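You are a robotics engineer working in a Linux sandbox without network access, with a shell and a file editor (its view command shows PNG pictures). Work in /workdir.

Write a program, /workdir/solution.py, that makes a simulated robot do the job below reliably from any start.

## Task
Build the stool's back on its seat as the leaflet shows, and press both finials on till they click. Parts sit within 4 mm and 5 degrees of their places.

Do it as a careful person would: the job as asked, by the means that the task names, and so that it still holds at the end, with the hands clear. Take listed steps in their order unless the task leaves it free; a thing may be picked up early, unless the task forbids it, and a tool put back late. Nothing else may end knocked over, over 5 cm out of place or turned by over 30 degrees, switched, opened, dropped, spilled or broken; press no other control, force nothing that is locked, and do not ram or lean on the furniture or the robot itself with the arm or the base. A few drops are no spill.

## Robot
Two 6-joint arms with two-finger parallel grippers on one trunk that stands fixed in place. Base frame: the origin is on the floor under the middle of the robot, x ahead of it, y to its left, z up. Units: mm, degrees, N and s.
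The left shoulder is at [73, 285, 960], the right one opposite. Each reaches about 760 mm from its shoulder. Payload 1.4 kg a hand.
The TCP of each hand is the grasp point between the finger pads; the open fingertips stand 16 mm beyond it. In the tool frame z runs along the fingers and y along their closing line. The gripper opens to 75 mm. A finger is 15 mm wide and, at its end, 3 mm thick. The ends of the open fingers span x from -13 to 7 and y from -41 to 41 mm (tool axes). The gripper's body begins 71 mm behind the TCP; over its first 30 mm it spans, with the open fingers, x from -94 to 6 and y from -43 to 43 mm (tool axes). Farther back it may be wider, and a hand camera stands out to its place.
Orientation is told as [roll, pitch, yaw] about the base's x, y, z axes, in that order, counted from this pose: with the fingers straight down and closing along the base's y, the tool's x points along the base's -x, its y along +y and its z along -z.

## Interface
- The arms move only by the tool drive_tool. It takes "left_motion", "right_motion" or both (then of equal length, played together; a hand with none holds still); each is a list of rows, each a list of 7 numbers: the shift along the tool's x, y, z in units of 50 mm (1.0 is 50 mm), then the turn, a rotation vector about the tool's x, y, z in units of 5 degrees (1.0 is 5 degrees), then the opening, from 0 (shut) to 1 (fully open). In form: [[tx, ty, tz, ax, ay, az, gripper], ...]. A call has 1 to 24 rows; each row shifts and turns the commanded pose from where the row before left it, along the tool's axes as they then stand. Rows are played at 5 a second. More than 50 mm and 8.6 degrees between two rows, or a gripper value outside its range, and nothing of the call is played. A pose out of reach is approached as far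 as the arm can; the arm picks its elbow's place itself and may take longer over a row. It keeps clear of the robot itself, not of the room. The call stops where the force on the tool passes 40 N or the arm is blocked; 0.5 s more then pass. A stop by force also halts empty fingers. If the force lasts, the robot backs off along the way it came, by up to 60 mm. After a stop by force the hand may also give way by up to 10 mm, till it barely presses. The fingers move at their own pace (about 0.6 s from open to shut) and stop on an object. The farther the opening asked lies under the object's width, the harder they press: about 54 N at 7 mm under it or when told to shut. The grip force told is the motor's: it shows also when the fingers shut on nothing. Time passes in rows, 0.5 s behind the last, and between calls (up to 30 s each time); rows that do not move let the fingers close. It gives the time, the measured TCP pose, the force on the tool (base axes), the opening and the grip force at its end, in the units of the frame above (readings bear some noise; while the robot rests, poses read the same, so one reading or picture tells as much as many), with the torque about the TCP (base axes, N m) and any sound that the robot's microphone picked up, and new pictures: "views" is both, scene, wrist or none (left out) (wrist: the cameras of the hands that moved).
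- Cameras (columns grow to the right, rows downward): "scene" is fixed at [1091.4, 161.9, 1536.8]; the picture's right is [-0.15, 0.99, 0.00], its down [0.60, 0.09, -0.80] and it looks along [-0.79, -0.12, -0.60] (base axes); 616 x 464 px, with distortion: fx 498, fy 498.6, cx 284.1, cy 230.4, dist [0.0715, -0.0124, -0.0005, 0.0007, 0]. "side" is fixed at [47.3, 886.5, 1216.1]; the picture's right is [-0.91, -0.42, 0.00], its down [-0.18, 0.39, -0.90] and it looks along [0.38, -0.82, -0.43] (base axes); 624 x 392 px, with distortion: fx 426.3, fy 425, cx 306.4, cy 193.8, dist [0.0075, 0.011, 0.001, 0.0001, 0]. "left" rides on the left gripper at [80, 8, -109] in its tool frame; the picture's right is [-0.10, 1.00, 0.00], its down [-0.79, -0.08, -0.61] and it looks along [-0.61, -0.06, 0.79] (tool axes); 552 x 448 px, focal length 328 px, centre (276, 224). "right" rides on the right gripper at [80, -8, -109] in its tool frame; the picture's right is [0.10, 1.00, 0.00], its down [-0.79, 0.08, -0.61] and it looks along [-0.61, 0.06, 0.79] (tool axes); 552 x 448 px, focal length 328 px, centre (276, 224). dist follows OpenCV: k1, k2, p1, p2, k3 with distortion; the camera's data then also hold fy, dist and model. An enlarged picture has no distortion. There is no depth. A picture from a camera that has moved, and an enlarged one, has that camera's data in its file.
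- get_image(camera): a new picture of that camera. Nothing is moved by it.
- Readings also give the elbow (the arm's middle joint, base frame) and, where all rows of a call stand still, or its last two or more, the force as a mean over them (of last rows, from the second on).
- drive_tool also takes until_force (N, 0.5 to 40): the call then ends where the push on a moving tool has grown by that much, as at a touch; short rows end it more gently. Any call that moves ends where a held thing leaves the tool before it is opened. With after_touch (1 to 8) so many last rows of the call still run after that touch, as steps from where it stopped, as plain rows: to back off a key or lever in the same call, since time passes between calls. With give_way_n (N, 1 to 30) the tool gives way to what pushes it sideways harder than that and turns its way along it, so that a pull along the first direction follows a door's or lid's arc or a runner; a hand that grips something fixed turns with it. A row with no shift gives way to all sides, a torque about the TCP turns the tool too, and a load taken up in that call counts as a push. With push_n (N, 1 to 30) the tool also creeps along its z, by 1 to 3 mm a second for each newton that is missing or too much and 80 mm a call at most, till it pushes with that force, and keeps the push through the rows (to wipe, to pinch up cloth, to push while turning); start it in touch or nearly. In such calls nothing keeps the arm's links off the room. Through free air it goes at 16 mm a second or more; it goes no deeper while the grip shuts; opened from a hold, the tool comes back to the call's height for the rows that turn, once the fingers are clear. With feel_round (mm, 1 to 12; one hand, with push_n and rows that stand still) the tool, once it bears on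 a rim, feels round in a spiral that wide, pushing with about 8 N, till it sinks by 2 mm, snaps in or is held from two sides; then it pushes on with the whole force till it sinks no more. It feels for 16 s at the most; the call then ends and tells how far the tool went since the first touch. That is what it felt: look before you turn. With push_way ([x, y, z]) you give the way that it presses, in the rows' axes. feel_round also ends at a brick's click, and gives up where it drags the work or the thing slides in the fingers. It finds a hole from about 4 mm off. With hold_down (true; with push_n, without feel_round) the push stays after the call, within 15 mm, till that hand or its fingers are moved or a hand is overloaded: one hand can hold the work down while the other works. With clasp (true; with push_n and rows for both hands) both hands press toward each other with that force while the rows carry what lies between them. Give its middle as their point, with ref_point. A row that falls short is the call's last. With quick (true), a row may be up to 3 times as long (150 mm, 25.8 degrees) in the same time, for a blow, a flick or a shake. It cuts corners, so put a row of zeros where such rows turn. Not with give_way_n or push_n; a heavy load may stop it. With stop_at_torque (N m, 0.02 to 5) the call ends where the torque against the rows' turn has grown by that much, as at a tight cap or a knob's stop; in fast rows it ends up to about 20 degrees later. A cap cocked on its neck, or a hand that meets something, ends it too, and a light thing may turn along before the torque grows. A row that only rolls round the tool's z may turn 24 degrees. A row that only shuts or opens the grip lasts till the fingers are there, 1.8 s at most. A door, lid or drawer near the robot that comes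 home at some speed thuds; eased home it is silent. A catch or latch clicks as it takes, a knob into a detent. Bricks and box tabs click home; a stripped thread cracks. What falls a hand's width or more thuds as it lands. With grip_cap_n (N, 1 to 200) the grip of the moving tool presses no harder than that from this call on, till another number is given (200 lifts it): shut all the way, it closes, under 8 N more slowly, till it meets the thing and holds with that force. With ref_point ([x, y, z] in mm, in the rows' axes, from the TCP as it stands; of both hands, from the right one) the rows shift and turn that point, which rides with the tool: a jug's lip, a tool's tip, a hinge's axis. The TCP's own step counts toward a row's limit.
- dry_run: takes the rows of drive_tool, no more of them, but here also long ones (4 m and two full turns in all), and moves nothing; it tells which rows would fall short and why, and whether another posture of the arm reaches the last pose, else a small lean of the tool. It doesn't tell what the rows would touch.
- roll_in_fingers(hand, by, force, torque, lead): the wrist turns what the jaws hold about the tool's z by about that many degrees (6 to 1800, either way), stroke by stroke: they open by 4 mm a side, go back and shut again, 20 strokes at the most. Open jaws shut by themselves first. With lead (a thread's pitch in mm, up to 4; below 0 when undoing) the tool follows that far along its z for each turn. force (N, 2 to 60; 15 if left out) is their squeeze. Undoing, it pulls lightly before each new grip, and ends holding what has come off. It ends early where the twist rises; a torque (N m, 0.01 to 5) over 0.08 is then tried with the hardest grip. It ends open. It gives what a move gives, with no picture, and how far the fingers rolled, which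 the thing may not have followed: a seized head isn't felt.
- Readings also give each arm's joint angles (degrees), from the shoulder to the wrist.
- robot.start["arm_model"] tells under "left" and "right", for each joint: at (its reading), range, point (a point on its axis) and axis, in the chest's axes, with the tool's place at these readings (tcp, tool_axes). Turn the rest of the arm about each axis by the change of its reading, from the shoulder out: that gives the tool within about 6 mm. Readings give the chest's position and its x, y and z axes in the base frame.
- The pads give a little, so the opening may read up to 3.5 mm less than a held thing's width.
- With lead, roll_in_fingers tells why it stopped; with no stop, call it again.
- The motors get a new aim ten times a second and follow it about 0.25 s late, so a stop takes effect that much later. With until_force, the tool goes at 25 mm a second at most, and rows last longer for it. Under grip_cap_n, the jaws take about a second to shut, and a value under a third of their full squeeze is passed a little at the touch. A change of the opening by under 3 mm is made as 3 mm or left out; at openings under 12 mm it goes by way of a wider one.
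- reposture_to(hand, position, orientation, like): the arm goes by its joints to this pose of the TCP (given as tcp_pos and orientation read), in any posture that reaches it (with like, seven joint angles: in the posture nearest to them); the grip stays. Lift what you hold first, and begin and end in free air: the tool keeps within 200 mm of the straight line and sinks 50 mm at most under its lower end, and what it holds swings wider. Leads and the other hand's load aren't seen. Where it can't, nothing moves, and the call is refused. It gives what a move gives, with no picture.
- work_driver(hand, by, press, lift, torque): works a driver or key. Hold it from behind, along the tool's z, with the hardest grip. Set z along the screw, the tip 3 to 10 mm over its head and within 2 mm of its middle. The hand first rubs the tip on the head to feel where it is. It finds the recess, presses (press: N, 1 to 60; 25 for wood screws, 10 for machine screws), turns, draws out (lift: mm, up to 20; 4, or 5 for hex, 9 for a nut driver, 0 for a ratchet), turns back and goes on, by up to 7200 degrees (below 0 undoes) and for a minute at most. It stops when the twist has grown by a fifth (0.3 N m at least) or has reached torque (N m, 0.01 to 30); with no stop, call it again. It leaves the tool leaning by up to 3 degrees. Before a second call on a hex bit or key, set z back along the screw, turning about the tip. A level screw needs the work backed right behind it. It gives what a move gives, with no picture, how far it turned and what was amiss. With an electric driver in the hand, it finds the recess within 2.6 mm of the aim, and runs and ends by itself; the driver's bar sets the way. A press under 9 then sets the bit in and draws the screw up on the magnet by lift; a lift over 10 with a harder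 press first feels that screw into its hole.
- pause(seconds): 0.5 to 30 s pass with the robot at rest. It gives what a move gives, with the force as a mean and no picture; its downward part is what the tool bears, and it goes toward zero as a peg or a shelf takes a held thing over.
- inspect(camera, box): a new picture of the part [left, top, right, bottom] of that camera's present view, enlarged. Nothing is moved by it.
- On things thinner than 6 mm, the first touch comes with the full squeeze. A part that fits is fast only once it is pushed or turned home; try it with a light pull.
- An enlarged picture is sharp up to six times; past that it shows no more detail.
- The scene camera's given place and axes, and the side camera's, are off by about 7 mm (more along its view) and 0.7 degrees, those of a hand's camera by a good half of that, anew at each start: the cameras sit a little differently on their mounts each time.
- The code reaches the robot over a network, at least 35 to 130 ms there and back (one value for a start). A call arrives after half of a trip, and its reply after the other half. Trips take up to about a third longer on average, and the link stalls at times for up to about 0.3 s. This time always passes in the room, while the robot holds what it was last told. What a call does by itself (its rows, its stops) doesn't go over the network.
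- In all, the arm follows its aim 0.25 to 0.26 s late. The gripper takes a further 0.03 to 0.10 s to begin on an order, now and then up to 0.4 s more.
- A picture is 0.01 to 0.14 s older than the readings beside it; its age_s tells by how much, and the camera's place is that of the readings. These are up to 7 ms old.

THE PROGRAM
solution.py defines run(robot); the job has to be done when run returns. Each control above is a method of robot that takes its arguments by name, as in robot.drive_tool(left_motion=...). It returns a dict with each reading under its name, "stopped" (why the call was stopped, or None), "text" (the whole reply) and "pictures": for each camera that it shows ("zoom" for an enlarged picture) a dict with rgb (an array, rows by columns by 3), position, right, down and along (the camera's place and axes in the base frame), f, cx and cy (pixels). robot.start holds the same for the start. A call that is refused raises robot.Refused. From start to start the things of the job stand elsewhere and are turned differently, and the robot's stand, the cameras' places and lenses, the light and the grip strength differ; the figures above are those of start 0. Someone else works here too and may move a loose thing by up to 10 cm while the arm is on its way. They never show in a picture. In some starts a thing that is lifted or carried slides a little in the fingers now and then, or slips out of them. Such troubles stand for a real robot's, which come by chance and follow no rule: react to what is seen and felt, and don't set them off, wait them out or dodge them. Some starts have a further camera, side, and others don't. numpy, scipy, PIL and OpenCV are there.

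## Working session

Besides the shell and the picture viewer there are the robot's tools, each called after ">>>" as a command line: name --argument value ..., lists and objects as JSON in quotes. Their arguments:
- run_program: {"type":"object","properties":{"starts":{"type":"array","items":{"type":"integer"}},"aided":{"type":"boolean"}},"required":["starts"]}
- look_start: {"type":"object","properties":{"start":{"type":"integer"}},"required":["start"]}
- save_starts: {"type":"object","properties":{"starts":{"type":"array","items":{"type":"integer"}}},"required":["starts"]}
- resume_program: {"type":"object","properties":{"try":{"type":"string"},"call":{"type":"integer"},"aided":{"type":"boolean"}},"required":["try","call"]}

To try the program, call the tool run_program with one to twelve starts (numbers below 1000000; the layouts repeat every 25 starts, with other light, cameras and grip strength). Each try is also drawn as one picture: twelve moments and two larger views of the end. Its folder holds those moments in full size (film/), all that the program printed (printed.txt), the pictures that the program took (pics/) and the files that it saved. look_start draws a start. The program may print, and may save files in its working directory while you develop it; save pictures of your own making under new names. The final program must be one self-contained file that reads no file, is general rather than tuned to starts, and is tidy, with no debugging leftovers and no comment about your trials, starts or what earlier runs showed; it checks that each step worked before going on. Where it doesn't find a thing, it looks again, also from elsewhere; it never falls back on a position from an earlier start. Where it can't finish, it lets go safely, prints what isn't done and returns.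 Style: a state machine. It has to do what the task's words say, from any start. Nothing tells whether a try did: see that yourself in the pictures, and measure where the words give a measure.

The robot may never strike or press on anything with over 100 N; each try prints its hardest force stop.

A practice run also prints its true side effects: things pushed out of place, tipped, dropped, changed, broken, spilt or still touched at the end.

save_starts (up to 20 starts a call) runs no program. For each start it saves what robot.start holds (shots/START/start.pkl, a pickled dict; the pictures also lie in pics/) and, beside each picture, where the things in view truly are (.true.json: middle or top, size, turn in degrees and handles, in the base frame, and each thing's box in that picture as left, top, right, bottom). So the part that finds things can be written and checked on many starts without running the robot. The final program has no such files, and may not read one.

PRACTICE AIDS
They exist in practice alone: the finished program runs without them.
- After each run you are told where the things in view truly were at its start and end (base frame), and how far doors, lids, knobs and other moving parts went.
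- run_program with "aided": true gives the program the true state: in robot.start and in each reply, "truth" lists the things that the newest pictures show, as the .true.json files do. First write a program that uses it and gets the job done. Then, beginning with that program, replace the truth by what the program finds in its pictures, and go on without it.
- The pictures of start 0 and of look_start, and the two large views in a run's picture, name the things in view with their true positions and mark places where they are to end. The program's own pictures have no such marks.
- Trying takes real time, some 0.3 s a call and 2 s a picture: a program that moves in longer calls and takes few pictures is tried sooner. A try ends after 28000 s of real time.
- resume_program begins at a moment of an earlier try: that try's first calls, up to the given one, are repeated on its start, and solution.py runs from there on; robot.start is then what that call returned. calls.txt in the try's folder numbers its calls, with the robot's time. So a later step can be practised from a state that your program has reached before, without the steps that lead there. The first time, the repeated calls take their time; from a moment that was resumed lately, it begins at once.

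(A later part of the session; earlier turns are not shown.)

```bash
cd /workdir && cat src/b_see.py
```

```text
# ---------------------------------------------------------------------------------------- pictures

HOLE_ANGLES = (np.arange(8) - 3.5) * 19.571
HOLES = 132.0 * heading(HOLE_ANGLES)
HOLE_RADII = np.array([9.0] + [6.3] * 6 + [9.0])
HOLE_SHADOWS = HOLES - 0.6 * UP   # the dark disc of a hole lies a little under its rim
TABLE = -28.0
FOCAL, PICTURE = 328.5, np.array([552, 448])
HUES = {"pale": (32, 62, 80, 88), "brown": (22, 31, 52, 64), "red": (-20, -10, 25, 32)}  # rising, full, fading


def eye_pose(eye, target, roll, above):
    """A hand camera's pose that shows the target in the part of the picture that the fingers leave free."""
    along = unit(target - eye)
    right = unit(np.cross(UP, along))
    axes = np.stack([right, np.cross(along, right), along], -1)
    return frame(eye, axes=axes) @ spun(roll) @ frame(turn=np.multiply.outer(above, [-1, 0, 0]))


def rays(camera, points):
    """Where points lie in a camera's view, as tangents."""
    local = (points - place(camera)[..., None, :]) @ camera[..., :3, :3]
    return local[..., :2] / np.maximum(local[..., 2:], 1.0)


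def hue_and_strength(rgb):
    logs = np.log(rgb + 4)
    a, b = logs[..., 0] - logs[..., 1], logs[..., 1] - logs[..., 2]
    return np.degrees(np.arctan2(b, a)), np.hypot(a, b)


class View:
    """A picture of a hand camera, with the readings at which it was taken."""

    def __init__(self, arm, picture, space, ignore=()):
        self.arm, self.play, self.space, self.ignore = arm, arm.play, space, ignore
        self.hands = [each.screen() for each in space.arms]
        self.joints = arm.joints_at(picture_pose(picture) @ inverse(arm.mount))
        if np.isnan(self.joints).any():
            self.joints = arm.joints
        self.rgb = np.asarray(picture["rgb"])
        self.focal, self.centre = picture["f"], np.array([picture["cx"], picture["cy"]]) - 0.5
        self.jitter, self.correction = np.zeros(len(ERROR_SPREAD)), np.eye(4)
        self.layers = {}

    @property
    def camera(self):
        tool = self.arm.pose_at(self.joints, self.play, self.arm.error + self.jitter)
        return self.correction @ tool @ self.arm.lens()

    def pixels(self, points):
        return rays(self.camera, points) * self.focal + self.centre

    def frames(self, points):
        pixels = self.pixels(points)
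        return ((pixels > 2) & (pixels < np.subtract(self.rgb.shape[1::-1], 3))).all(-1)

    def shows(self, points):
        return self.frames(points) & self.space.in_sight(place(self.camera), points, self.hands, self.ignore)

    def sample(self, image, pixels):
        return cv2.remap(image, pixels.astype(np.float32), None, cv2.INTER_LINEAR, borderMode=cv2.BORDER_CONSTANT)

    def layer(self, tint):
        """The picture's colours, and as a fourth channel how well they fit wood or paint of this tint."""
        if tint not in self.layers:
            rgb = cv2.GaussianBlur(self.rgb.astype(np.float32), (0, 0), 0.7) / self.arm.white.astype(np.float32)
            hues, strength = hue_and_strength(rgb)
            hues = np.where(self.rgb[..., 0] > 248, np.minimum(hues, 72), hues)
            likeness = np.interp(hues, HUES[tint], [0, 1, 1, 0]) * np.interp(strength, [0.17, 0.28], [0, 1])
            likeness *= np.interp(rgb[..., 0] - rgb[..., 2], [8, 18], [0, 1])
            self.layers[tint] = np.dstack([rgb, likeness]).astype(np.float32)
        return self.layers[tint]

    def plan(self, image, low, high, height, step):
        """A level plane as the picture shows it, and the points of that plane."""
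        x, y = np.meshgrid(np.arange(low[0], high[0], step), np.arange(low[1], high[1], step), indexing="ij")
        points = np.stack([x, y, np.full(x.shape, height)], -1)
        return self.sample(image, self.pixels(points)), points

    def dark_discs(self, low, high, step=0.5):
        """Points of the seat's plane at which a round hole shows."""
        red = self.rgb[..., 0].astype(np.float32)
        red = cv2.GaussianBlur(red, (0, 0), 0.5 * max(1, self.focal / FOCAL))
        plan, points = self.plan(red + 1, low, high, HOLE_SHADOWS[0, 2], step)
        found = []
        for radius in np.unique(HOLE_RADII):
            half = int((radius + 3.5) / step)
            distance = np.hypot(*np.mgrid[-half:half + 1, -half:half + 1]) * step
            disc = np.clip((distance - radius) / 1.5 + 0.5, 0, 1).astype(np.float32)
            match = cv2.matchTemplate(plan, disc, cv2.TM_CCOEFF_NORMED)
            for i, j in np.argwhere((match > 0.8) & (match == cv2.dilate(match, np.ones((9, 9)))))[:200]:
                patch, peak = plan[i:i + 2 * half + 1, j:j + 2 * half + 1], match[i - 1:i + 2, j - 1:j + 2]
                rim = patch[disc == 1]
                if peak.size < 9 or patch.min() < 0.5 or patch[disc == 0].mean() > 0.62 * rim.mean() or rim.mean() < 25:
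                    continue
                slope = np.array([peak[2, 1] - peak[0, 1], peak[1, 2] - peak[1, 0], 0]) / 2
                bend = 2 * peak[1, 1] - np.array([peak[2, 1] + peak[0, 1], peak[1, 2] + peak[1, 0], 0]) + 1e-6
                found.append((peak[1, 1], points[i + half, j + half] + step * slope / bend))
        discs = []
        for _, point in sorted(found, key=lambda pair: -pair[0]):
            discs += [point] if all(norm(point - other) > 10 for other in discs) else []
        return np.array(discs).reshape(-1, 3)


# ------------------------------------------------------------------------------------- calibration

class Sighting:
    """The holes that one view showed; it outlives the picture."""

    def __init__(self, view):
        self.joints, self.play = view.joints, view.play
        self.holes, self.seen = np.arange(8), np.zeros((8, 2))
        self.noise = 0.25 / view.focal + 0.12 / norm(HOLES - place(view.camera))

    def linear(self, arm):
        """The holes' predicted rays, their slopes by the arm's errors, and their own scatter."""
        errors = arm.error + np.vstack([np.zeros(len(arm.error)), 0.01 * np.eye(len(arm.error))])
        cameras = arm.pose_at(self.joints, self.play, errors) @ arm.lens(errors)
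        predicted = rays(cameras, HOLE_SHADOWS[self.holes]).reshape(len(errors), -1)
        slopes = (predicted[1:] - predicted[0]).T / 0.01
        scatter = slopes * VIEW_SPREAD ** 2 @ slopes.T + np.diag(np.repeat(self.noise[self.holes], 2) ** 2)
        return predicted[0], slopes, scatter


def match_holes(predicted, covariance, seen):
    """Pairs holes with seen discs so that as many as possible agree with one another."""
    best = 0, {}
    for seed in [(hole, disc) for hole in range(len(predicted) // 2) for disc in range(len(seen))]:
        mean, spread, pairs, worth = predicted, covariance, {}, 0
        while len(pairs) < len(predicted) // 2:
            blocks = np.array([spread[k:k + 2, k:k + 2] for k in range(0, len(mean), 2)]) + 1e-12 * np.eye(2)
            misses = seen - mean.reshape(-1, 1, 2)
            costs = np.einsum("hdi,hij,hdj->hd", misses, np.linalg.inv(blocks), misses)
            costs[list(pairs)], costs[:, list(pairs.values())] = np.inf, np.inf
            doubt = costs + np.log(np.linalg.det(blocks))[:, None]
            hole, disc = np.unravel_index(np.where(costs < 16, doubt, np.inf).argmin(), costs.shape) if pairs else seed
            if not costs[hole, disc] < 16:
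                break
            gain = spread[:, 2 * hole:2 * hole + 2] @ np.linalg.inv(blocks[hole])
            mean, spread = mean + gain @ misses[hole, disc], spread - gain @ spread[2 * hole:2 * hole + 2]
            pairs[hole], worth = disc, worth + 17 - costs[hole, disc]
        best = max(best, (worth, pairs), key=lambda pair: pair[0])
    return best[1]


def calibrate(arm, rounds=2):
    """Fits the arm's errors to all of its sightings."""
    for _ in range(rounds):
        knowledge, pull = np.diag(arm.spread ** -2.0), (arm.expected - arm.error) / arm.spread ** 2
        for sighting in arm.sightings:
            predicted, slopes, scatter = sighting.linear(arm)
            weighted = np.linalg.solve(scatter, slopes).T
            knowledge, pull = knowledge + weighted @ slopes, pull + weighted @ (sighting.seen.ravel() - predicted)
        arm.doubt = np.linalg.inv(knowledge)
        arm.error = arm.error + arm.doubt @ pull


def register(view, holes=range(8), least=2):
    """Ties a view to the open holes that it shows, and returns their numbers."""
    arm, sighting = view.arm, Sighting(view)
    reach = 25 if len(arm.sightings) > 2 else 90
    seen = rays(view.camera, view.dark_discs(HOLES.min(0) - reach, HOLES.max(0) + reach))
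    sighting.holes = np.array(holes, int)
    if min(len(seen), len(sighting.holes)) < least:
        return []
    predicted, slopes, scatter = sighting.linear(arm)
    rough = 3 if arm.sightings else 30
    pairs = match_holes(predicted, 2 * slopes @ arm.doubt @ slopes.T + rough * scatter, seen)
    if len(pairs) < least:
        return []
    sighting.holes, sighting.seen = sighting.holes[list(pairs)], seen[list(pairs.values())]
    arm.sightings.append(sighting)
    calibrate(arm, 1 if len(arm.sightings) > 5 else 3)
    predicted, slopes, scatter = sighting.linear(arm)
    view.jitter = VIEW_SPREAD ** 2 * (slopes.T @ np.linalg.solve(scatter, sighting.seen.ravel() - predicted))
    return list(sighting.holes)


def find_arc(view):
    """The shift and turn of the arc of holes in a view whose frame is still a guess, or None."""
    discs = view.dark_discs((-260, -380), (420, 380), step=1.0)
    best = 0, None
    for yaw in range(-40, 41, 4):
        pattern = apply(spun(yaw), HOLES)
        for shift in (discs[:, None] - pattern).reshape(-1, 3):
            misses = norm((pattern + shift)[:, None] - discs).min(1)
            best = max(best, (np.exp(-(misses / 20) ** 2).sum() - abs(yaw) / 60, frame(shift) @ spun(yaw)),
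                       key=lambda pair: pair[0])
    return best[1] if best[0] > 5.5 else None


def find_fingertips(views):
    """The camera's shift on the tool, from views of the open fingertips in front of the seat; or None."""
    arm = views[0].arm
    warmth = np.max([view.rgb / arm.white @ [1, 0, -1] for view in views], 0).astype(np.float32)
    warmth = cv2.GaussianBlur(warmth, (0, 0), 0.6)
    tips = FINGERTIP + np.outer([-1, 1], [0, arm.width / 2 + 1.5, 0])
    sights = []
    for left, top in (rays(arm.mount, tips) * FOCAL + views[0].centre - [28, 32]).astype(int):
        patch = cv2.resize(warmth[top:top + 64, left:left + 56], None, fx=4, fy=4, interpolation=cv2.INTER_CUBIC)
        dark = patch < (np.median(patch[:40]) + np.percentile(patch[150:], 12)) / 2
        count, labels = cv2.connectedComponents(dark.astype(np.uint8))
        finger = dark & (labels == np.bincount(labels[-1][dark[-1]], minlength=count).argmax())
        row = finger.any(1).argmax()
        if not 0 < row < 215 or not 11 < finger[row + 40].sum() / 4 < 21:
            return None
        pixel = [left + (np.nonzero(finger[row + 4:row + 16])[1].mean() + 0.5) / 4 - 0.5, top + row / 4 - 0.5]
        sights.append(arm.mount[:3, :3] @ np.r_[(pixel - views[0].centre) / FOCAL, 1])
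    sights = np.array(sights)
    depths, misfit = np.linalg.lstsq(np.c_[-sights[0], sights[1]], tips[1] - tips[0], rcond=None)[:2]
    return (tips - sights * depths[:, None]).mean(0) - place(arm.mount) if misfit[0] < 6 else None


def table_white(views):
    """The colour of the grey table top beside the seat, scaled to a mean of one."""
    ring = np.concatenate([radius * heading(np.arange(-100, 101, 3)) + TABLE * UP for radius in (195, 215, 235)])
    colours = np.vstack([view.sample(view.rgb, view.pixels(ring[None]))[0] for view in views]).astype(float)
    colours = colours[(colours.min(1) > 50) & (colours.max(1) < 250) & (hue_and_strength(colours)[1] < 0.38)]
    return np.median(colours / colours.mean(1, keepdims=True), 0) if len(colours) > 20 else np.ones(3)
```

```bash
cd /workdir && cat src/c_parts.py
```

```text
# ------------------------------------------------------------------------------------------- parts

class Part:
    """A kind of part. Its shape is points on its edges, each with the normals of the two faces that meet there."""

    def __init__(self, name, tint, edges, balls):
        self.name, self.tint, self.edges, self.balls = name, tint, np.array(edges, float), np.array(balls, float)
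        self.middle = self.balls[:, :3].mean(0)
        self.turned, self.width = False, 0.0
        self.lying = np.eye(4)                # its pose when it lies on a top with its middle over the origin
        self.probes = np.zeros((0, 7))        # centre, radius and direction of slices, for a quick search
        self.grasps = np.zeros((0, 4, 4))     # tool poses in the part's frame
        self.grasp_costs, self.last_grasp_costs = np.zeros(0), np.zeros(0)

    def outline(self, eye):
        """The edge points on the outline as seen from eye (in the part's frame), and their outward normals."""
        points, *faces = np.moveaxis(self.edges, 1, 0)
        first, second = ((normals * (eye - points)).sum(1) for normals in faces)
        normals = faces[0] * abs(second)[:, None] + faces[1] * abs(first)[:, None]
        return points[first * second < 0], unit(normals[first * second < 0])

    def lay(self, pitch, height):
        turned = frame(turn=[0, pitch, 0])
        self.lying = frame(-at(turned, self.middle) * [1, 1, 0] + height * UP) @ turned

    def allow(self, grasps, costs, last_costs):
        """Keeps the grasps in which the part is clear of the palm and the camera."""
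        body = moved_balls(grasps, hand_balls(self.width)[2 * len(FINGER_SHAPE):])
        clear = (ball_distance(body[..., :3], [self.balls]) - body[..., 3]).min(-1) > 0
        self.grasps, self.grasp_costs, self.last_grasp_costs = grasps[clear], costs[clear], last_costs[clear]

    def twins(self, pose, rolls=(0,)):
        """The poses that look the same as this one and are worth trying for a grasp."""
        if not self.turned:
            return pose[None]
        if lean(pose) < 35:
            return pose @ spun(np.arange(0, 360, 7.5))
        return pose @ spun(bearing(pose[2, :3]) + np.add.outer([0, 180], rolls).ravel())


def combinations(*choices):
    return [grid.ravel() for grid in np.meshgrid(*choices)]


def turned_part(name, profile, spacing):
    """A part turned on a lathe, from its heights and radii; the origin is the middle of its lower end."""
    profile = np.array(profile, float)
    corners = np.vstack([[0, 0], profile, [profile[-1, 0], 0]])
    faces = unit(np.diff(corners, axis=0)) * [1, -1]

    def normal(face, angle):
        return face[0] * heading(angle) + face[1] * UP

    edges = []
    for start, end, face in zip(corners[:-1], corners[1:], faces):
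        count = round(norm(end - start) / spacing) * (face[0] > 0.3)
        for height, radius in start + np.outer((np.arange(count) + 0.5) / max(count, 1), end - start):
            edges += [(radius * heading(a) + height * UP, normal(face, a - 5), normal(face, a + 5))
                      for a in np.arange(0, 360, 10)]
    for (height, radius), below, above in zip(profile, faces[:-1], faces[1:]):
        if below[0] * above[1] > below[1] * above[0]:
            edges += [(radius * heading(a) + height * UP, normal(below, a), normal(above, a))
                      for a in np.linspace(0, 360, int(2 * np.pi * radius / 1.5), endpoint=False)]
    widest = profile[:, 1].max()
    heights = np.linspace(profile[0, 1], profile[-1, 0] - profile[-1, 1], int(profile[-1, 0] / widest) + 1)
    balls = [[0, 0, height, np.interp(height + np.array([-4, 0, 4]), *profile.T).max()] for height in heights]
    part = Part(name, "pale", edges, balls)
    part.turned = True
    return part


def make_peg(name, profile, width, belly):
    part = turned_part(name, profile, 4.5)
    part.width = width
    part.lay(90, width / 2)
    part.probes = np.array([np.r_[ball, way * UP] for ball in part.balls[::2] for way in (1, -1)])
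    heights, depths, tilts = combinations([belly, belly + 30], [0, 9], np.arange(-86, 87, 4))
    costs = (heights > belly) * 3.0 + depths / 4
    part.allow(hand_pose(np.outer(heights, UP), 0, tilts) @ frame(np.outer(-depths, UP)), costs,
               np.where((tilts > 45) & (tilts < 80), ((tilts - 56) / 7) ** 2, np.inf))
    return part


def make_finial():
    ball = [(22 - 15 * np.cos(angle), 15 * np.sin(angle)) for angle in np.radians(np.arange(40, 175, 12))]
    part = turned_part("finial", [(0, 11), (4, 11), (8, 8.5)] + ball, 3.0)
    part.width, part.middle, part.balls = 30.0, 22 * UP, np.array([[0, 0, 22, 15], [0, 0, 7, 10.0]])
    part.lay(79, 10.8)
    part.probes = np.array([np.r_[part.balls[0], way] for way in np.vstack([heading(np.arange(0, 360, 45)), UP, -UP])])
    across, last = np.arange(-45, 126, 5), np.arange(0, 41, 5)
    yaws, styles = combinations(np.arange(0, 360, 12), range(9))
    tilts, depths = np.array([(-25, 4), (-10, 4), (5, 4), (20, 4), (35, 4), (45, 4), (43, 9), (46, 9), (49, 9)])[styles].T
    askew = inverse(part.lying) @ hand_pose(15 * UP, yaws, tilts) @ frame(np.outer(-depths, UP))
    part.allow(np.vstack([hand_pose(part.middle, 0, np.r_[last, across]) @ frame(-4 * UP), askew]),
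               np.r_[0 * last, 0 * across, depths / 2 + 8 * np.sin(np.radians(yaws)) ** 2],
               np.r_[((last - 10) / 12) ** 2, np.full(len(across) + len(yaws), np.inf)])
    return part


def make_rail(inner=117.0, outer=147.0, span=75.0, height=32.0):
    """The origin is the middle of its arc, level with its underside."""
    edges, levels = [], np.arange(2, height, 4)
    for radius, out in ((inner, -1), (outer, 1)):
        for a in np.linspace(-span, span, 51):
            edges += [(radius * heading(a) + z * UP, out * heading(a), up * UP) for z, up in ((0, -1), (height, 1))]
            edges += [(radius * heading(a) + z * UP, out * heading(a - 1.5), out * heading(a + 1.5))
                      for z in levels if out > 0]
    for a in (-span, span):
        end = heading(a + np.sign(a) * 90)
        edges += [(radius * heading(a) + z * UP, end, up * UP)
                  for radius in np.arange(inner + 2, outer, 3) for z, up in ((0, -1), (height, 1))]
        edges += [(radius * heading(a) + z * UP, end, out * heading(a))
                  for radius, out in ((inner, -1), (outer, 1)) for z in np.arange(1.5, height, 3)]
    angles = np.linspace(6 - span, span - 6, 19)
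    part = Part("rail", "brown", edges, np.c_[132 * heading(angles) + height / 2 * UP, np.full(19, 18.0)])
    part.width, part.middle = outer - inner, np.array([88.6, 0, height / 2])
    part.lay(0, 0)
    part.probes = np.array([np.r_[ball[:3], 20, heading(a + way)] for ball, a in zip(part.balls, angles) for way in (90, -90)])
    angles, ways, tilts = combinations(np.arange(-50, 51, 5), [90, -90], np.arange(-20, 46, 5))
    part.allow(hand_pose(132 * heading(angles) + 20 * UP, angles + ways, tilts), (angles / 25) ** 2, (tilts / 40) ** 2)
    return part


def joined(pieces):
    """Parts in their places, as one shape."""
    edges = [part.edges @ pose[:3, :3].T + np.outer([1, 0, 0], place(pose)) for part, pose in pieces]
    return Part("group", pieces[0][0].tint, np.vstack(edges), np.vstack([moved_balls(pose, part.balls) for part, pose in pieces]))


SPINDLE = make_peg("spindle", [(0, 6), (24, 6), (52, 8.5), (68, 8.5), (144, 5), (158, 5), (164, 2.75)], 17, 64)
POST = make_peg("post", [(0, 8), (22, 8), (22, 12), (36, 12), (42.5, 9.5), (59, 12), (88, 12), (134, 9.5), (142, 13),
                         (150, 13), (150, 8), (180, 8), (183, 6.5), (183, 5), (191, 5), (194, 3.5)], 24, 72)
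FINIAL, RAIL = make_finial(), make_rail()
RACK_TOP, RACK_FLOOR = -3.0, -23.0
PLAIN, SURE = 0.35, 0.55  # the share of its outline at which a part counts as seen, and as seen beyond doubt


def edge_scores(view, part, poses, points, normals, reach):
    """How well the picture shows an edge of this part at each point, for each pose; and where it is too dark."""
    local = (inverse(view.camera) @ poses).astype(np.float32)
    spots = apply(local, points.astype(np.float32))
    turned = normals.astype(np.float32) @ local[:, :3, :3].transpose(0, 2, 1)
    tangents = spots[..., :2] / np.maximum(spots[..., 2:], 1)
    pixels, outward = tangents * view.focal + view.centre, unit(turned[..., :2] - tangents * turned[..., 2:])
    deep, inner, outer, far = (view.sample(view.layer(part.tint), pixels + way * outward)
                               for way in (-reach - 1.5, -reach, reach, reach + 1.5))
    step = np.log((inner[..., :3] + 12) / (outer[..., :3] + 12))
    mean = step.mean(-1, keepdims=True)
    contrast = np.sqrt(0.3 * mean[..., 0] ** 2 + 1.5 * ((step - mean) ** 2).sum(-1))
    fading = np.clip((deep[..., 3] - far[..., 3]) / 0.3, -1, 1)
    scores = np.minimum(deep[..., 3] / 0.3, 1) * (0.7 * contrast / (contrast + 0.15) + 0.3 * fading)
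    dark = (deep[..., 0] < 45) & (deep[..., 3] < 0.15)
    return np.where(dark, 0.25, scores), dark


def fit(part, views, pose, spread, about=None, rounds=20):
    """The pose near this one whose outline the views show best, and the share of the outline that they show.

    spread is the doubt in shift and turn along the axes of the frame about.
    """
    about = frame(at(pose, part.middle)) if about is None else about
    spread = np.array(spread, float)

    def posed(changes):
        return about @ frame(changes[:, :3] * spread[:3], changes[:, 3:] * spread[3:]) @ inverse(about) @ pose

    def outlines(best):
        for view in views:
            points, normals = part.outline(place(inverse(best) @ view.camera))
            shown = view.shows(apply(best, points))
            if shown.sum() > 5:
                yield view, points[shown], normals[shown]

    def ranked(changes, shown, reach):
        poses, worth = posed(changes), -0.25 * (changes ** 2).sum(1)
        for view, points, normals in shown:
            worth += edge_scores(view, part, poses, points, normals, reach)[0].sum(1)
        return changes[np.argsort(-worth)]

    trials = np.vstack([np.zeros(6), 1.2 * CHANCE.normal(size=(60 * rounds, 6))]) * (spread > 0)
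    lines = (np.eye(6)[spread > 0, None] * np.linspace(-1, 1, 17)[:, None] ** 3).reshape(-1, 6) * 2
    for number, reach in enumerate(np.geomspace(3.5, 1.0, rounds)):
        if number % 4 == 0:
            shown = list(outlines(posed(trials[:1])[0]))
        elite = ranked(trials, shown, reach)[:max(12, 40 - 2 * number)]
        a, b, c = elite[CHANCE.integers(len(elite), size=(3, 110))]
        noise = CHANCE.normal(size=a.shape) * (CHANCE.random(a.shape) < 0.35) * 0.6 * 0.85 ** number * (spread > 0)
        trials = np.vstack([elite, a + CHANCE.uniform(0, 0.9, (len(a), 1)) * (b - c) + noise]
                           + [elite[0] + lines] * (number % 3 == 1))
    best = posed(trials[:4].mean(0)[None])
    results = [edge_scores(view, part, best, points, normals, 1.5) for view, points, normals in outlines(best[0])]
    good = sum((scores > 0.38).sum() for scores, _ in results)
    return best[0], good / (sum((1 - 0.7 * dark).sum() for _, dark in results) + 5)


def peaks(image, least, apart):
    """The local maxima of an image that reach least, highest first."""
    tops = np.argwhere((image >= least) & (image == cv2.dilate(image, np.ones((apart, apart)))))
    return [tuple(top) for top in tops[np.argsort(-image[tuple(tops.T)])]]


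def find_pegs(views, low, high):
    """The spindles and posts that stand in the rack between two corners, as part and pose, the plainest first."""
    columns = []
    for height in np.arange(12, 130, 13):
        plans = [view.plan(view.layer("pale"), low, high, height, 2.0) for view in views]
        pale = [np.where(plan[..., 0] < 40, 0.5, np.minimum(plan[..., 3] / 0.6, 1)) for plan, _ in plans]
        columns.append(np.prod(np.array(pale) + 0.05, 0) ** (1.5 / len(views)))
    standing, points = cv2.GaussianBlur(np.mean(columns, 0).astype(np.float32), (0, 0), 1.5), plans[0][1]
    pegs = []
    for spot in peaks(standing, 0.5, 19)[:14]:
        foot = frame(np.r_[points[spot][:2], RACK_FLOOR])
        trials = [fit(part, views, foot, [3, 3, 1, 0.8, 0.8, 0], rounds=10) + (part,) for part in (SPINDLE, POST)]
        pegs.append(max(trials, key=lambda trial: trial[1]))
    return [(part, frame(np.r_[at(pose, part.middle)[:2], RACK_FLOOR]))
            for pose, quality, part in sorted(pegs, key=lambda peg: -peg[1]) if quality > PLAIN]


def find_red_blocks(views, low, high, step=3.0):
    """The corners of the red things on the table (the rack and the seat's stops), the largest first."""
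    votes = []
    for view in views:
        (red, points), (pale, _) = (view.plan(view.layer(tint), low, high, -9.0, step) for tint in ("red", "pale"))
        votes.append(np.where((red[..., 3] < 0.5) & ((red[..., 0] < 75) | (pale[..., 3] > 0.5)), 0, 2 * red[..., 3] - 1))
    red = cv2.GaussianBlur(np.sum(votes, 0).astype(np.float32), (0, 0), 1.0) > 0.4
    _, _, stats, _ = cv2.connectedComponentsWithStats(cv2.morphologyEx(red.astype(np.uint8), cv2.MORPH_OPEN, np.ones((3, 3))))
    return [(points[top, left, :2], points[top + rows - 1, left + columns - 1, :2])
            for left, top, columns, rows, area in sorted(stats[1:], key=lambda row: -row[4]) if area * step ** 2 > 300]


def find_lying(part, view, low, high):
    """Poses in which the view seems to show this part lying on a top, with their quality, the best first."""
    step = 8.0 if part is RAIL else 4.0
    x, y = combinations(np.arange(low[0], high[0], step), np.arange(low[1], high[1], step))
    spots = np.c_[x, y, 0 * x]
    spots[:, 2] = view.space.ground(spots)
    turns = spun(np.arange(0, 360, 360 if part is FINIAL else 8)) @ part.lying
    eye, likeness = place(view.camera), view.layer(part.tint)[..., 3].copy()
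    core = apply(turns, part.probes[[len(part.probes) // 2], :3])[:, 0]
    likely = np.nonzero(view.sample(likeness, view.pixels(spots + core[:, None])) > 0.3)
    poses, scores = frame(spots[likely[1]]) @ turns[likely[0]], [np.zeros(0)]
    for some in np.array_split(poses, len(poses) // 20000 + 1) if len(poses) else []:
        centres = apply(some, part.probes[:, :3])
        across = unit(np.cross(part.probes[:, 4:] @ some[:, :3, :3].transpose(0, 2, 1), centres - eye))
        inner, outer = (view.sample(likeness, view.pixels(centres + across * reach[:, None]))
                        for reach in (0.5 * part.probes[:, 3], part.probes[:, 3] + 5))
        scores.append(np.minimum(inner - outer, 0.5).mean(1))
    scores, found = np.concatenate(scores), []
    for _ in range(12):
        if len(found) == 4 or not len(scores) or scores.max() < 0.12:
            break
        pose = poses[scores.argmax()]
        scores[norm(at(poses, part.middle) - at(pose, part.middle)) < 25] = 0
        if view.shows(apply(pose, part.probes[:, :3] + UP)).mean() > 0.5:
            found.append(settle(part, [view], pose, rounds=10))
    return sorted((pair for pair in found if pair[1] > PLAIN), key=lambda pair: -pair[1])


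def settle(part, views, pose, rounds=20):
    """Fits a part that rests on a top near this pose; a finial may have rolled, fallen or stood up, a peg lie either way."""
    middle = at(pose, part.middle)
    about = frame(middle) @ spun(bearing(pose[:3, 2]))
    if part is RAIL:
        return fit(part, views, pose, [6, 6, 2, 0.5, 0.5, 4], rounds=rounds)
    if part is FINIAL:
        ground = middle * [1, 1, 0] + (middle[2] - (22 if lean(pose) < 35 else 15)) * UP
        trials = [(frame(ground), [5, 5, 1.5, 0, 0, 0])]
        trials += [(frame(ground) @ spun(yaw) @ part.lying, [5, 5, 1.5, 0, 0, 25]) for yaw in range(0, 360, 60)]
        pose, spread = max(((fit(part, views, guess, spread, rounds=8), spread) for guess, spread in trials),
                           key=lambda trial: trial[0][1])
        return fit(part, views, pose[0], np.array(spread) / 2, rounds=rounds)
    if lean(pose) < 35:
        return fit(part, views, pose, [3, 3, 2, 1, 1, 0], rounds=rounds)
    leaning = len(views) > 1
    return max((fit(part, views, about @ spun(yaw) @ inverse(about) @ pose, [8, 4, 2 + 6 * leaning, 0, 1.5 + 5 * leaning, 5],
                    about, rounds) for yaw in (0, 180)), key=lambda trial: trial[1])
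```

```bash
cd /workdir && cat src/d_bench.py src/e_plan.py
```

```text
# ------------------------------------------------------------------------------------------- bench

ARC_MIDDLE = np.array([95.0, 0, 0])
WORK_AREA = np.array([[-230.0, -640], [380, 620]])
PARKED = np.array([-12.0, -12, 100, 62, 90, 0])
FIXTURES = {
    "table": box([-600, -1200, TABLE - 100], [900, 1200, TABLE]),
    "seat": box([-146, -161, TABLE], [30, 161, 0], 25),
    "seat's round": box([-161, -161, TABLE], [161, 161, 0], 161),
    "leaflet": box([212, 110, TABLE], [500, 560, 240]),
}


class Bench:
    """The two arms, their cameras and what is known to stand round them."""

    def __init__(self, robot):
        self.robot = robot
        self.arms = self.left, self.right = Arm(robot, "left"), Arm(robot, "right")
        self.space = Space(self.arms)
        self.space.boxes["unseen"] = box([-600, -1200, TABLE - 100], [900, 1200, 165])

    def other(self, arm):
        return self.right if arm is self.left else self.left

    def nearest_first(self, point):
        return sorted(self.arms, key=lambda arm: norm(arm.foot - point))

    def picture(self, arm, around=None, ignore=()):
        """A new view; with around, enlarged to show those points."""
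        if around is None:
            picture = self.robot.get_image(camera=arm.name)["pictures"][arm.name]
        else:
            pixels = rays(arm.pose @ arm.lens(), around) * FOCAL + PICTURE / 2
            size = PICTURE * np.clip(((np.ptp(pixels, axis=0) + 50) / PICTURE).max(), 0.25, 1)
            low = np.clip((pixels.min(0) + pixels.max(0) - size) / 2, 0, PICTURE - size)
            picture = self.robot.inspect(camera=arm.name, box=[int(edge) for edge in (*low, *low + size)])["pictures"]["zoom"]
        return View(arm, picture, self.space, ignore)

    def park(self, arm):
        if abs(arm.joints - PARKED).max() > 5:
            arm.sweep(self.space.route(arm, PARKED))

    def travel(self, arm, pose):
        """Takes the hand to a pose; the other arm makes way first where it has to."""
        goal, other = arm.solve(pose), self.other(arm)
        if room(goal) < 1:
            raise Trouble(f"the {arm.name} arm cannot reach the place")
        balls = arm.balls(np.linspace(arm.joints, goal, 12)[4:])
        if (ball_distance(balls[..., :3], [other.balls(other.joints)], 100.0) - balls[..., 3]).min() < 45:
            self.park(other)
        try:
            waypoints = self.space.route(arm, goal)
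        except Trouble:
            self.park(other)
            waypoints = self.space.route(arm, goal)
        arm.sweep(waypoints)

    def go_look(self, arm, target, azimuth, elevation, distance, roll=0.0, above=16.0, see=None, ignore=()):
        """Brings the camera near the wanted place, where it is free and sees the points see; False if it cannot."""
        changes = CHANCE.normal(size=(400, 5)) * np.linspace(0, 1.8, 400)[:, None]
        wanted = np.array([azimuth, elevation, distance, roll, above])
        azimuth, elevation, distance, roll, above = (wanted + changes * [14, 7, 0.12 * distance, 12, 2.0]).T
        elevation = np.radians(np.minimum(elevation, 86))[:, None]
        eyes = target + distance[:, None] * (np.cos(elevation) * heading(azimuth) + np.sin(elevation) * UP)
        joints = arm.solve(eye_pose(eyes, target, roll, above) @ inverse(arm.lens()))
        good = np.flatnonzero(room(joints) > 7)
        good = good[self.space.clearance(arm, joints[good]) > 25][:150]
        costs = (changes[good] ** 2).sum(1)
        if see is not None and len(good):
            costs -= 60 * self.space.in_sight(eyes[good], see, [self.other(arm).screen()], ignore).mean(1)
        for goal in joints[good[np.argsort(costs)][:3]]:
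            try:
                waypoints = self.space.route(arm, goal)
            except Trouble:
                continue
            arm.sweep(waypoints)
            return True
        return False

    def look_down(self, target, turn=0.0, elevation=60, distance=330, **options):
        """A view of a point by the nearer arm that can take one, from that arm's side turned by turn; or None."""
        for arm in self.nearest_first(target):
            other = self.other(arm)
            if norm((place(other.pose) - target)[:2]) < 260:
                self.park(other)
            arm.opening = FULL_OPENING
            if self.go_look(arm, target, bearing(arm.foot - target) + arm.side * turn, elevation, distance, **options):
                return self.picture(arm, ignore=options.get("ignore", ()))
        return None

    def find_seat(self):
        """Finds the arc of holes and makes it the frame of all places."""
        arm = self.left
        for target in [(70, 0, 0), (70, 140, 0), (70, -140, 0), (200, 0, 0), (-30, 0, 0)]:
            if not self.go_look(arm, np.array(target, float), 170, 53, 420):
                continue
            view = self.picture(arm)
            arc = find_arc(view)
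            if arc is None:
                continue
            for each in self.arms:
                each.expected[SHIFT] = at(inverse(arc), SHOULDERS[each.name] - FIRST_LOOK)
                each.expected[0] = -each.side * turn_of(arc)[2]
                each.spread[0], each.spread[SHIFT] = 5, 35
                each.error, each.doubt = each.expected.copy(), np.diag(each.spread ** 2)
            if register(view, least=6):
                self.space.boxes = dict(FIXTURES)
                self.space.boxes["unseen left"] = box([-200, 230, TABLE], [900, 1200, 120])
                self.space.boxes["unseen right"] = box([-200, -1200, TABLE], [900, -215, 175])
                return view
            for each in self.arms:
                each.error[SHIFT], each.error[0] = SHOULDERS[each.name] - FIRST_LOOK, 0
        raise Trouble("the seat's holes were not found")

    def learn_arm(self, arm, views):
        """Looks at the holes from several sides, to learn the arm's errors and the camera's place and tint."""
        home = bearing(arm.foot - ARC_MIDDLE)
        for azimuth, elevation, distance, roll in [
                (0, 55, 380, 0), (-28, 45, 330, 25), (25, 40, 330, -25), (0, 55, 290, 35), (-8, 22, 260, 0),
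                (-35, 30, 270, -20), (15, 50, 300, 0), (-15, 35, 300, 10), (0, 45, 350, -15)]:
            if len(views) < 5 and self.go_look(arm, ARC_MIDDLE, home + arm.side * azimuth, elevation, distance, roll):
                view = self.picture(arm)
                views += [view] if register(view, least=5) else []
        if len(views) < 4:
            raise Trouble(f"the {arm.name} arm's errors could not be learnt")
        arm.white, close_views = table_white(views), []
        for azimuth in (0, 20, -20, 35):
            if self.go_look(arm, np.zeros(3), home + azimuth, 48, 250, above=6):
                close_views.append(self.picture(arm))
                shift = find_fingertips(close_views)
                if shift is not None:
                    arm.expected[LENS_SHIFT], arm.spread[LENS_SHIFT] = shift, [0.7, 0.4, 0.9]
                    calibrate(arm, 3)
                    register(close_views[-1])
                    return views + close_views
        raise Trouble(f"the {arm.name} fingertips were not found")

    def survey(self, views):
        """Maps the rack and the seat's stops and adds to the views; returns the pegs in the rack as part and pose."""
        for x, y in [(20, 350), (40, -340), (200, -300)]:
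            views += filter(None, [self.look_down(np.array([x, y, TABLE]), 0, 58, 470)])
        blocks = find_red_blocks(views, *WORK_AREA)
        if not blocks or (blocks[0][1] - blocks[0][0]).min() < 90:
            raise Trouble("the rack was not found")
        middle, rack_views = np.r_[np.mean(blocks[0], 0), 40], []
        for turn in (-15, 35, -52):
            rack_views += filter(None, [self.look_down(middle, turn, 50, 400, above=17)])
        if len(rack_views) < 2:
            raise Trouble("the rack could not be looked at")
        views += rack_views
        for number, (low, high) in enumerate(find_red_blocks(views, *WORK_AREA)):
            self.space.boxes[f"block {number}"] = box([*low, TABLE], [*high, -12 if number else RACK_TOP])
        low, high, _ = self.space.boxes["block 0"]
        return find_pegs(rack_views, low - 10, high + 10)


# ---------------------------------------------------------------------------------------- planning

BACK_OFF = 50.0   # how far from a grasp the hand takes its last look
SPARE = 26.0      # how much wider than a part the fingers open
LIFT = 45.0


class Goal:
    """A place in the finished back. Its part first meets its mate at entry above it; marks must be in line by then."""

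    def __init__(self, name, part, origin, entry, marks, tolerance):
        self.name, self.part, self.pose = name, part, frame(origin)
        self.entry, self.marks, self.tolerance = entry, np.array(marks, float), tolerance


SHOULDER_HEIGHT = 128.0
PEG_GOALS = {hole: Goal(f"spindle {hole}", SPINDLE, HOLES[hole] - 20 * UP, 20, [0 * UP], 1.2) for hole in range(6, 0, -1)}
PEG_GOALS.update({hole: Goal(f"{side} post", POST, HOLES[hole] - 22 * UP, 22, [0 * UP], 1.2)
                  for side, hole in (("left", 7), ("right", 0))})
RAIL_GOAL = Goal("rail", RAIL, SHOULDER_HEIGHT * UP, 44, HOLES[[0, 7]], 2.2)
FINIAL_GOALS = [Goal(f"{side} finial", FINIAL, HOLES[hole] + 161 * UP, 11, [0 * UP], 1.2)
                for side, hole in (("left", 7), ("right", 0))]
GOALS = [*PEG_GOALS.values(), RAIL_GOAL, *FINIAL_GOALS]


class Piece:
    """One of the parts on the bench, where it was last seen."""

    def __init__(self, name, part, pose):
        self.name, self.part, self.pose = name, part, pose
        self.fresh = False    # whether it has been seen closely since the last move


class Move:
    """One carry: an arm takes a piece with the hand at a pose and brings it to a stop or, with none, to the goal."""

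    def __init__(self, cost, piece, goal, arm, hand, stop):
        self.cost, self.piece, self.goal, self.arm, self.hand, self.stop = cost, piece, goal, arm, hand, stop


class Planner:
    """Chooses arms and grasps, and stops at which a part is put down and taken anew."""

    STOP_COST = 14.0

    def __init__(self, space):
        self.space = space

    def rate(self, arm, piece, poses, grasps, rise=LIFT, least_gap=2):
        """For each pose of the piece and each grasp, the cost (infinite where it cannot be done) and the hand's pose."""
        twins = [piece.part.twins(pose, (0, -12, 12) if len(poses) == 1 else (0,)) for pose in poses]
        hands = np.concatenate(twins)[:, None] @ grasps
        able = (abs(hands[..., 2, 1]) < 0.35) & (hands[..., 2, 2] < 0.1)
        joints = arm.solve(np.array([hands[able], frame(rise * UP) @ hands[able], hands[able] @ frame([0, 0, -BACK_OFF])]))
        rooms, gaps = room(joints).min(0), np.full(able.sum(), -99.0)
        gaps[rooms > 4] = self.space.clearance(arm, joints[:, rooms > 4], piece.part.width + SPARE,
                                               ignore=[piece.name, "left", "right"], laden=False).min(0)
        strain = ((joints[0, :, 4] - 90) / 40) ** 2 + ((20 - rooms).clip(0) / 6) ** 2 + ((14 - gaps).clip(0) / 4) ** 2
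        strain += norm(place(hands[able]) - arm.foot) / 200
        costs = np.full(able.shape, np.inf)
        costs[able] = np.where(gaps > least_gap, strain + (hands[able][:, 2, 1] / 0.2) ** 2, np.inf)
        ends = np.cumsum([len(each) for each in twins])
        best = np.array([first + costs[first:last].argmin(0) for first, last in zip(np.r_[0, ends], ends)])
        return costs[best, np.arange(len(grasps))], hands[best, np.arange(len(grasps))]

    def stops(self, piece):
        """Free places to put the piece down, and their costs: the rail beside the seat, the others on it."""
        part = piece.part
        if part is RAIL:
            x, y, yaws = combinations([-20, 15, 50], np.sign(at(piece.pose, part.middle)[1]) * np.array([335, 375]), range(0, 360, 15))
        elif part is FINIAL:
            x, y, yaws = combinations([-112, -70], [-105, -35, 35, 105], range(0, 360, 20))
        else:
            x, y, yaws = combinations([-40], [-55, 0, 55], range(0, 360, 20))
        poses = frame(np.c_[x, y, 0 * x + TABLE * (part is RAIL)]) @ spun(yaws) @ part.lying
        if part is FINIAL:
            poses = np.vstack([poses, frame(np.c_[x, y, 0 * x][yaws == 0])])
        balls = moved_balls(poses, part.balls)
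        others = [thing for name, thing in self.space.things.items() if name != piece.name]
        boxes = [each for each in self.space.boxes.values() if each[1][2] > place(poses)[:, 2].min() + 2]
        gaps = (np.minimum(ball_distance(balls[..., :3], others), box_distance(balls[..., :3], boxes)) - balls[..., 3]).min(1)
        costs = ((45 - gaps).clip(0) / 15) ** 2 + (part is FINIAL) * (place(poses)[:, 0] + 120) / 25
        return poses[gaps > 18], costs[gaps > 18]

    def best_move(self, piece, goal, with_stops):
        """The first move of the cheapest way to the goal; its cost is infinite where there is none."""
        part, arms, tables = piece.part, self.space.arms, []
        stops, stop_costs = self.stops(piece) if with_stops else (np.zeros((0, 4, 4)), np.zeros(0))
        for arm in arms:
            first, hands = self.rate(arm, piece, [piece.pose], part.grasps)
            last = self.rate(arm, piece, [goal.pose], part.grasps, goal.entry + 25)[0] + part.last_grasp_costs
            worth_trying = np.union1d(*(np.argsort(costs[0] + part.grasp_costs)[:30] for costs in (first, last)))
            if part.turned:
                worth_trying = np.union1d(worth_trying, np.flatnonzero(part.grasp_costs < 2.5))
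            between = np.full((len(stops), len(part.grasps)), np.inf)
            if len(stops):
                between[:, worth_trying] = self.rate(arm, piece, stops, part.grasps[worth_trying])[0]
            taking = np.vstack([first, between]) + part.grasp_costs
            if part is FINIAL:  # it goes on its pin only after standing upright, which leaves no doubt about its axis
                taking[np.ix_(lean(np.array([piece.pose, *stops])) > 35, np.isfinite(part.last_grasp_costs))] = np.inf
            tables.append((taking, np.vstack([between, last]), hands[0]))
        to_go = np.r_[np.full(len(stops), np.inf), 0]
        for _ in range(3):
            onward = [(taking[1:] + (putting + to_go[:, None]).min(0)).min(1) for taking, putting, _ in tables]
            to_go[:-1] = np.min(onward, 0) + stop_costs + self.STOP_COST
        totals = np.array([taking[0] + putting + to_go[:, None] for taking, putting, _ in tables])
        which, stop, grasp = np.unravel_index(totals.argmin(), totals.shape)
        return Move(totals.min(), piece, goal, arms[which], tables[which][2][grasp], stops[stop] if stop < len(stops) else None)

    def plan(self, pieces, goals):
        """The best next move for any of these pieces and goals, or None."""
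        for with_stops, limit in ((False, 24), (True, np.inf)):
            move = min((self.best_move(piece, goal, with_stops) for piece in pieces for goal in goals), key=lambda move: move.cost)
            if move.cost < limit:
                return move
        return None

    def ease(self, piece):
        return min((self.rate(arm, piece, [piece.pose], piece.part.grasps)[0] + piece.part.grasp_costs).min()
                   for arm in self.space.arms)

    def gets_shut_in(self, piece):
        """Whether the piece is easier to take now than with the rack empty and the back built."""
        things, now = self.space.things, self.ease(piece)
        self.space.things = {goal.name: moved_balls(goal.pose, goal.part.balls) for goal in GOALS}
        later, self.space.things = self.ease(piece), things
        return now + 1.5 < later
```

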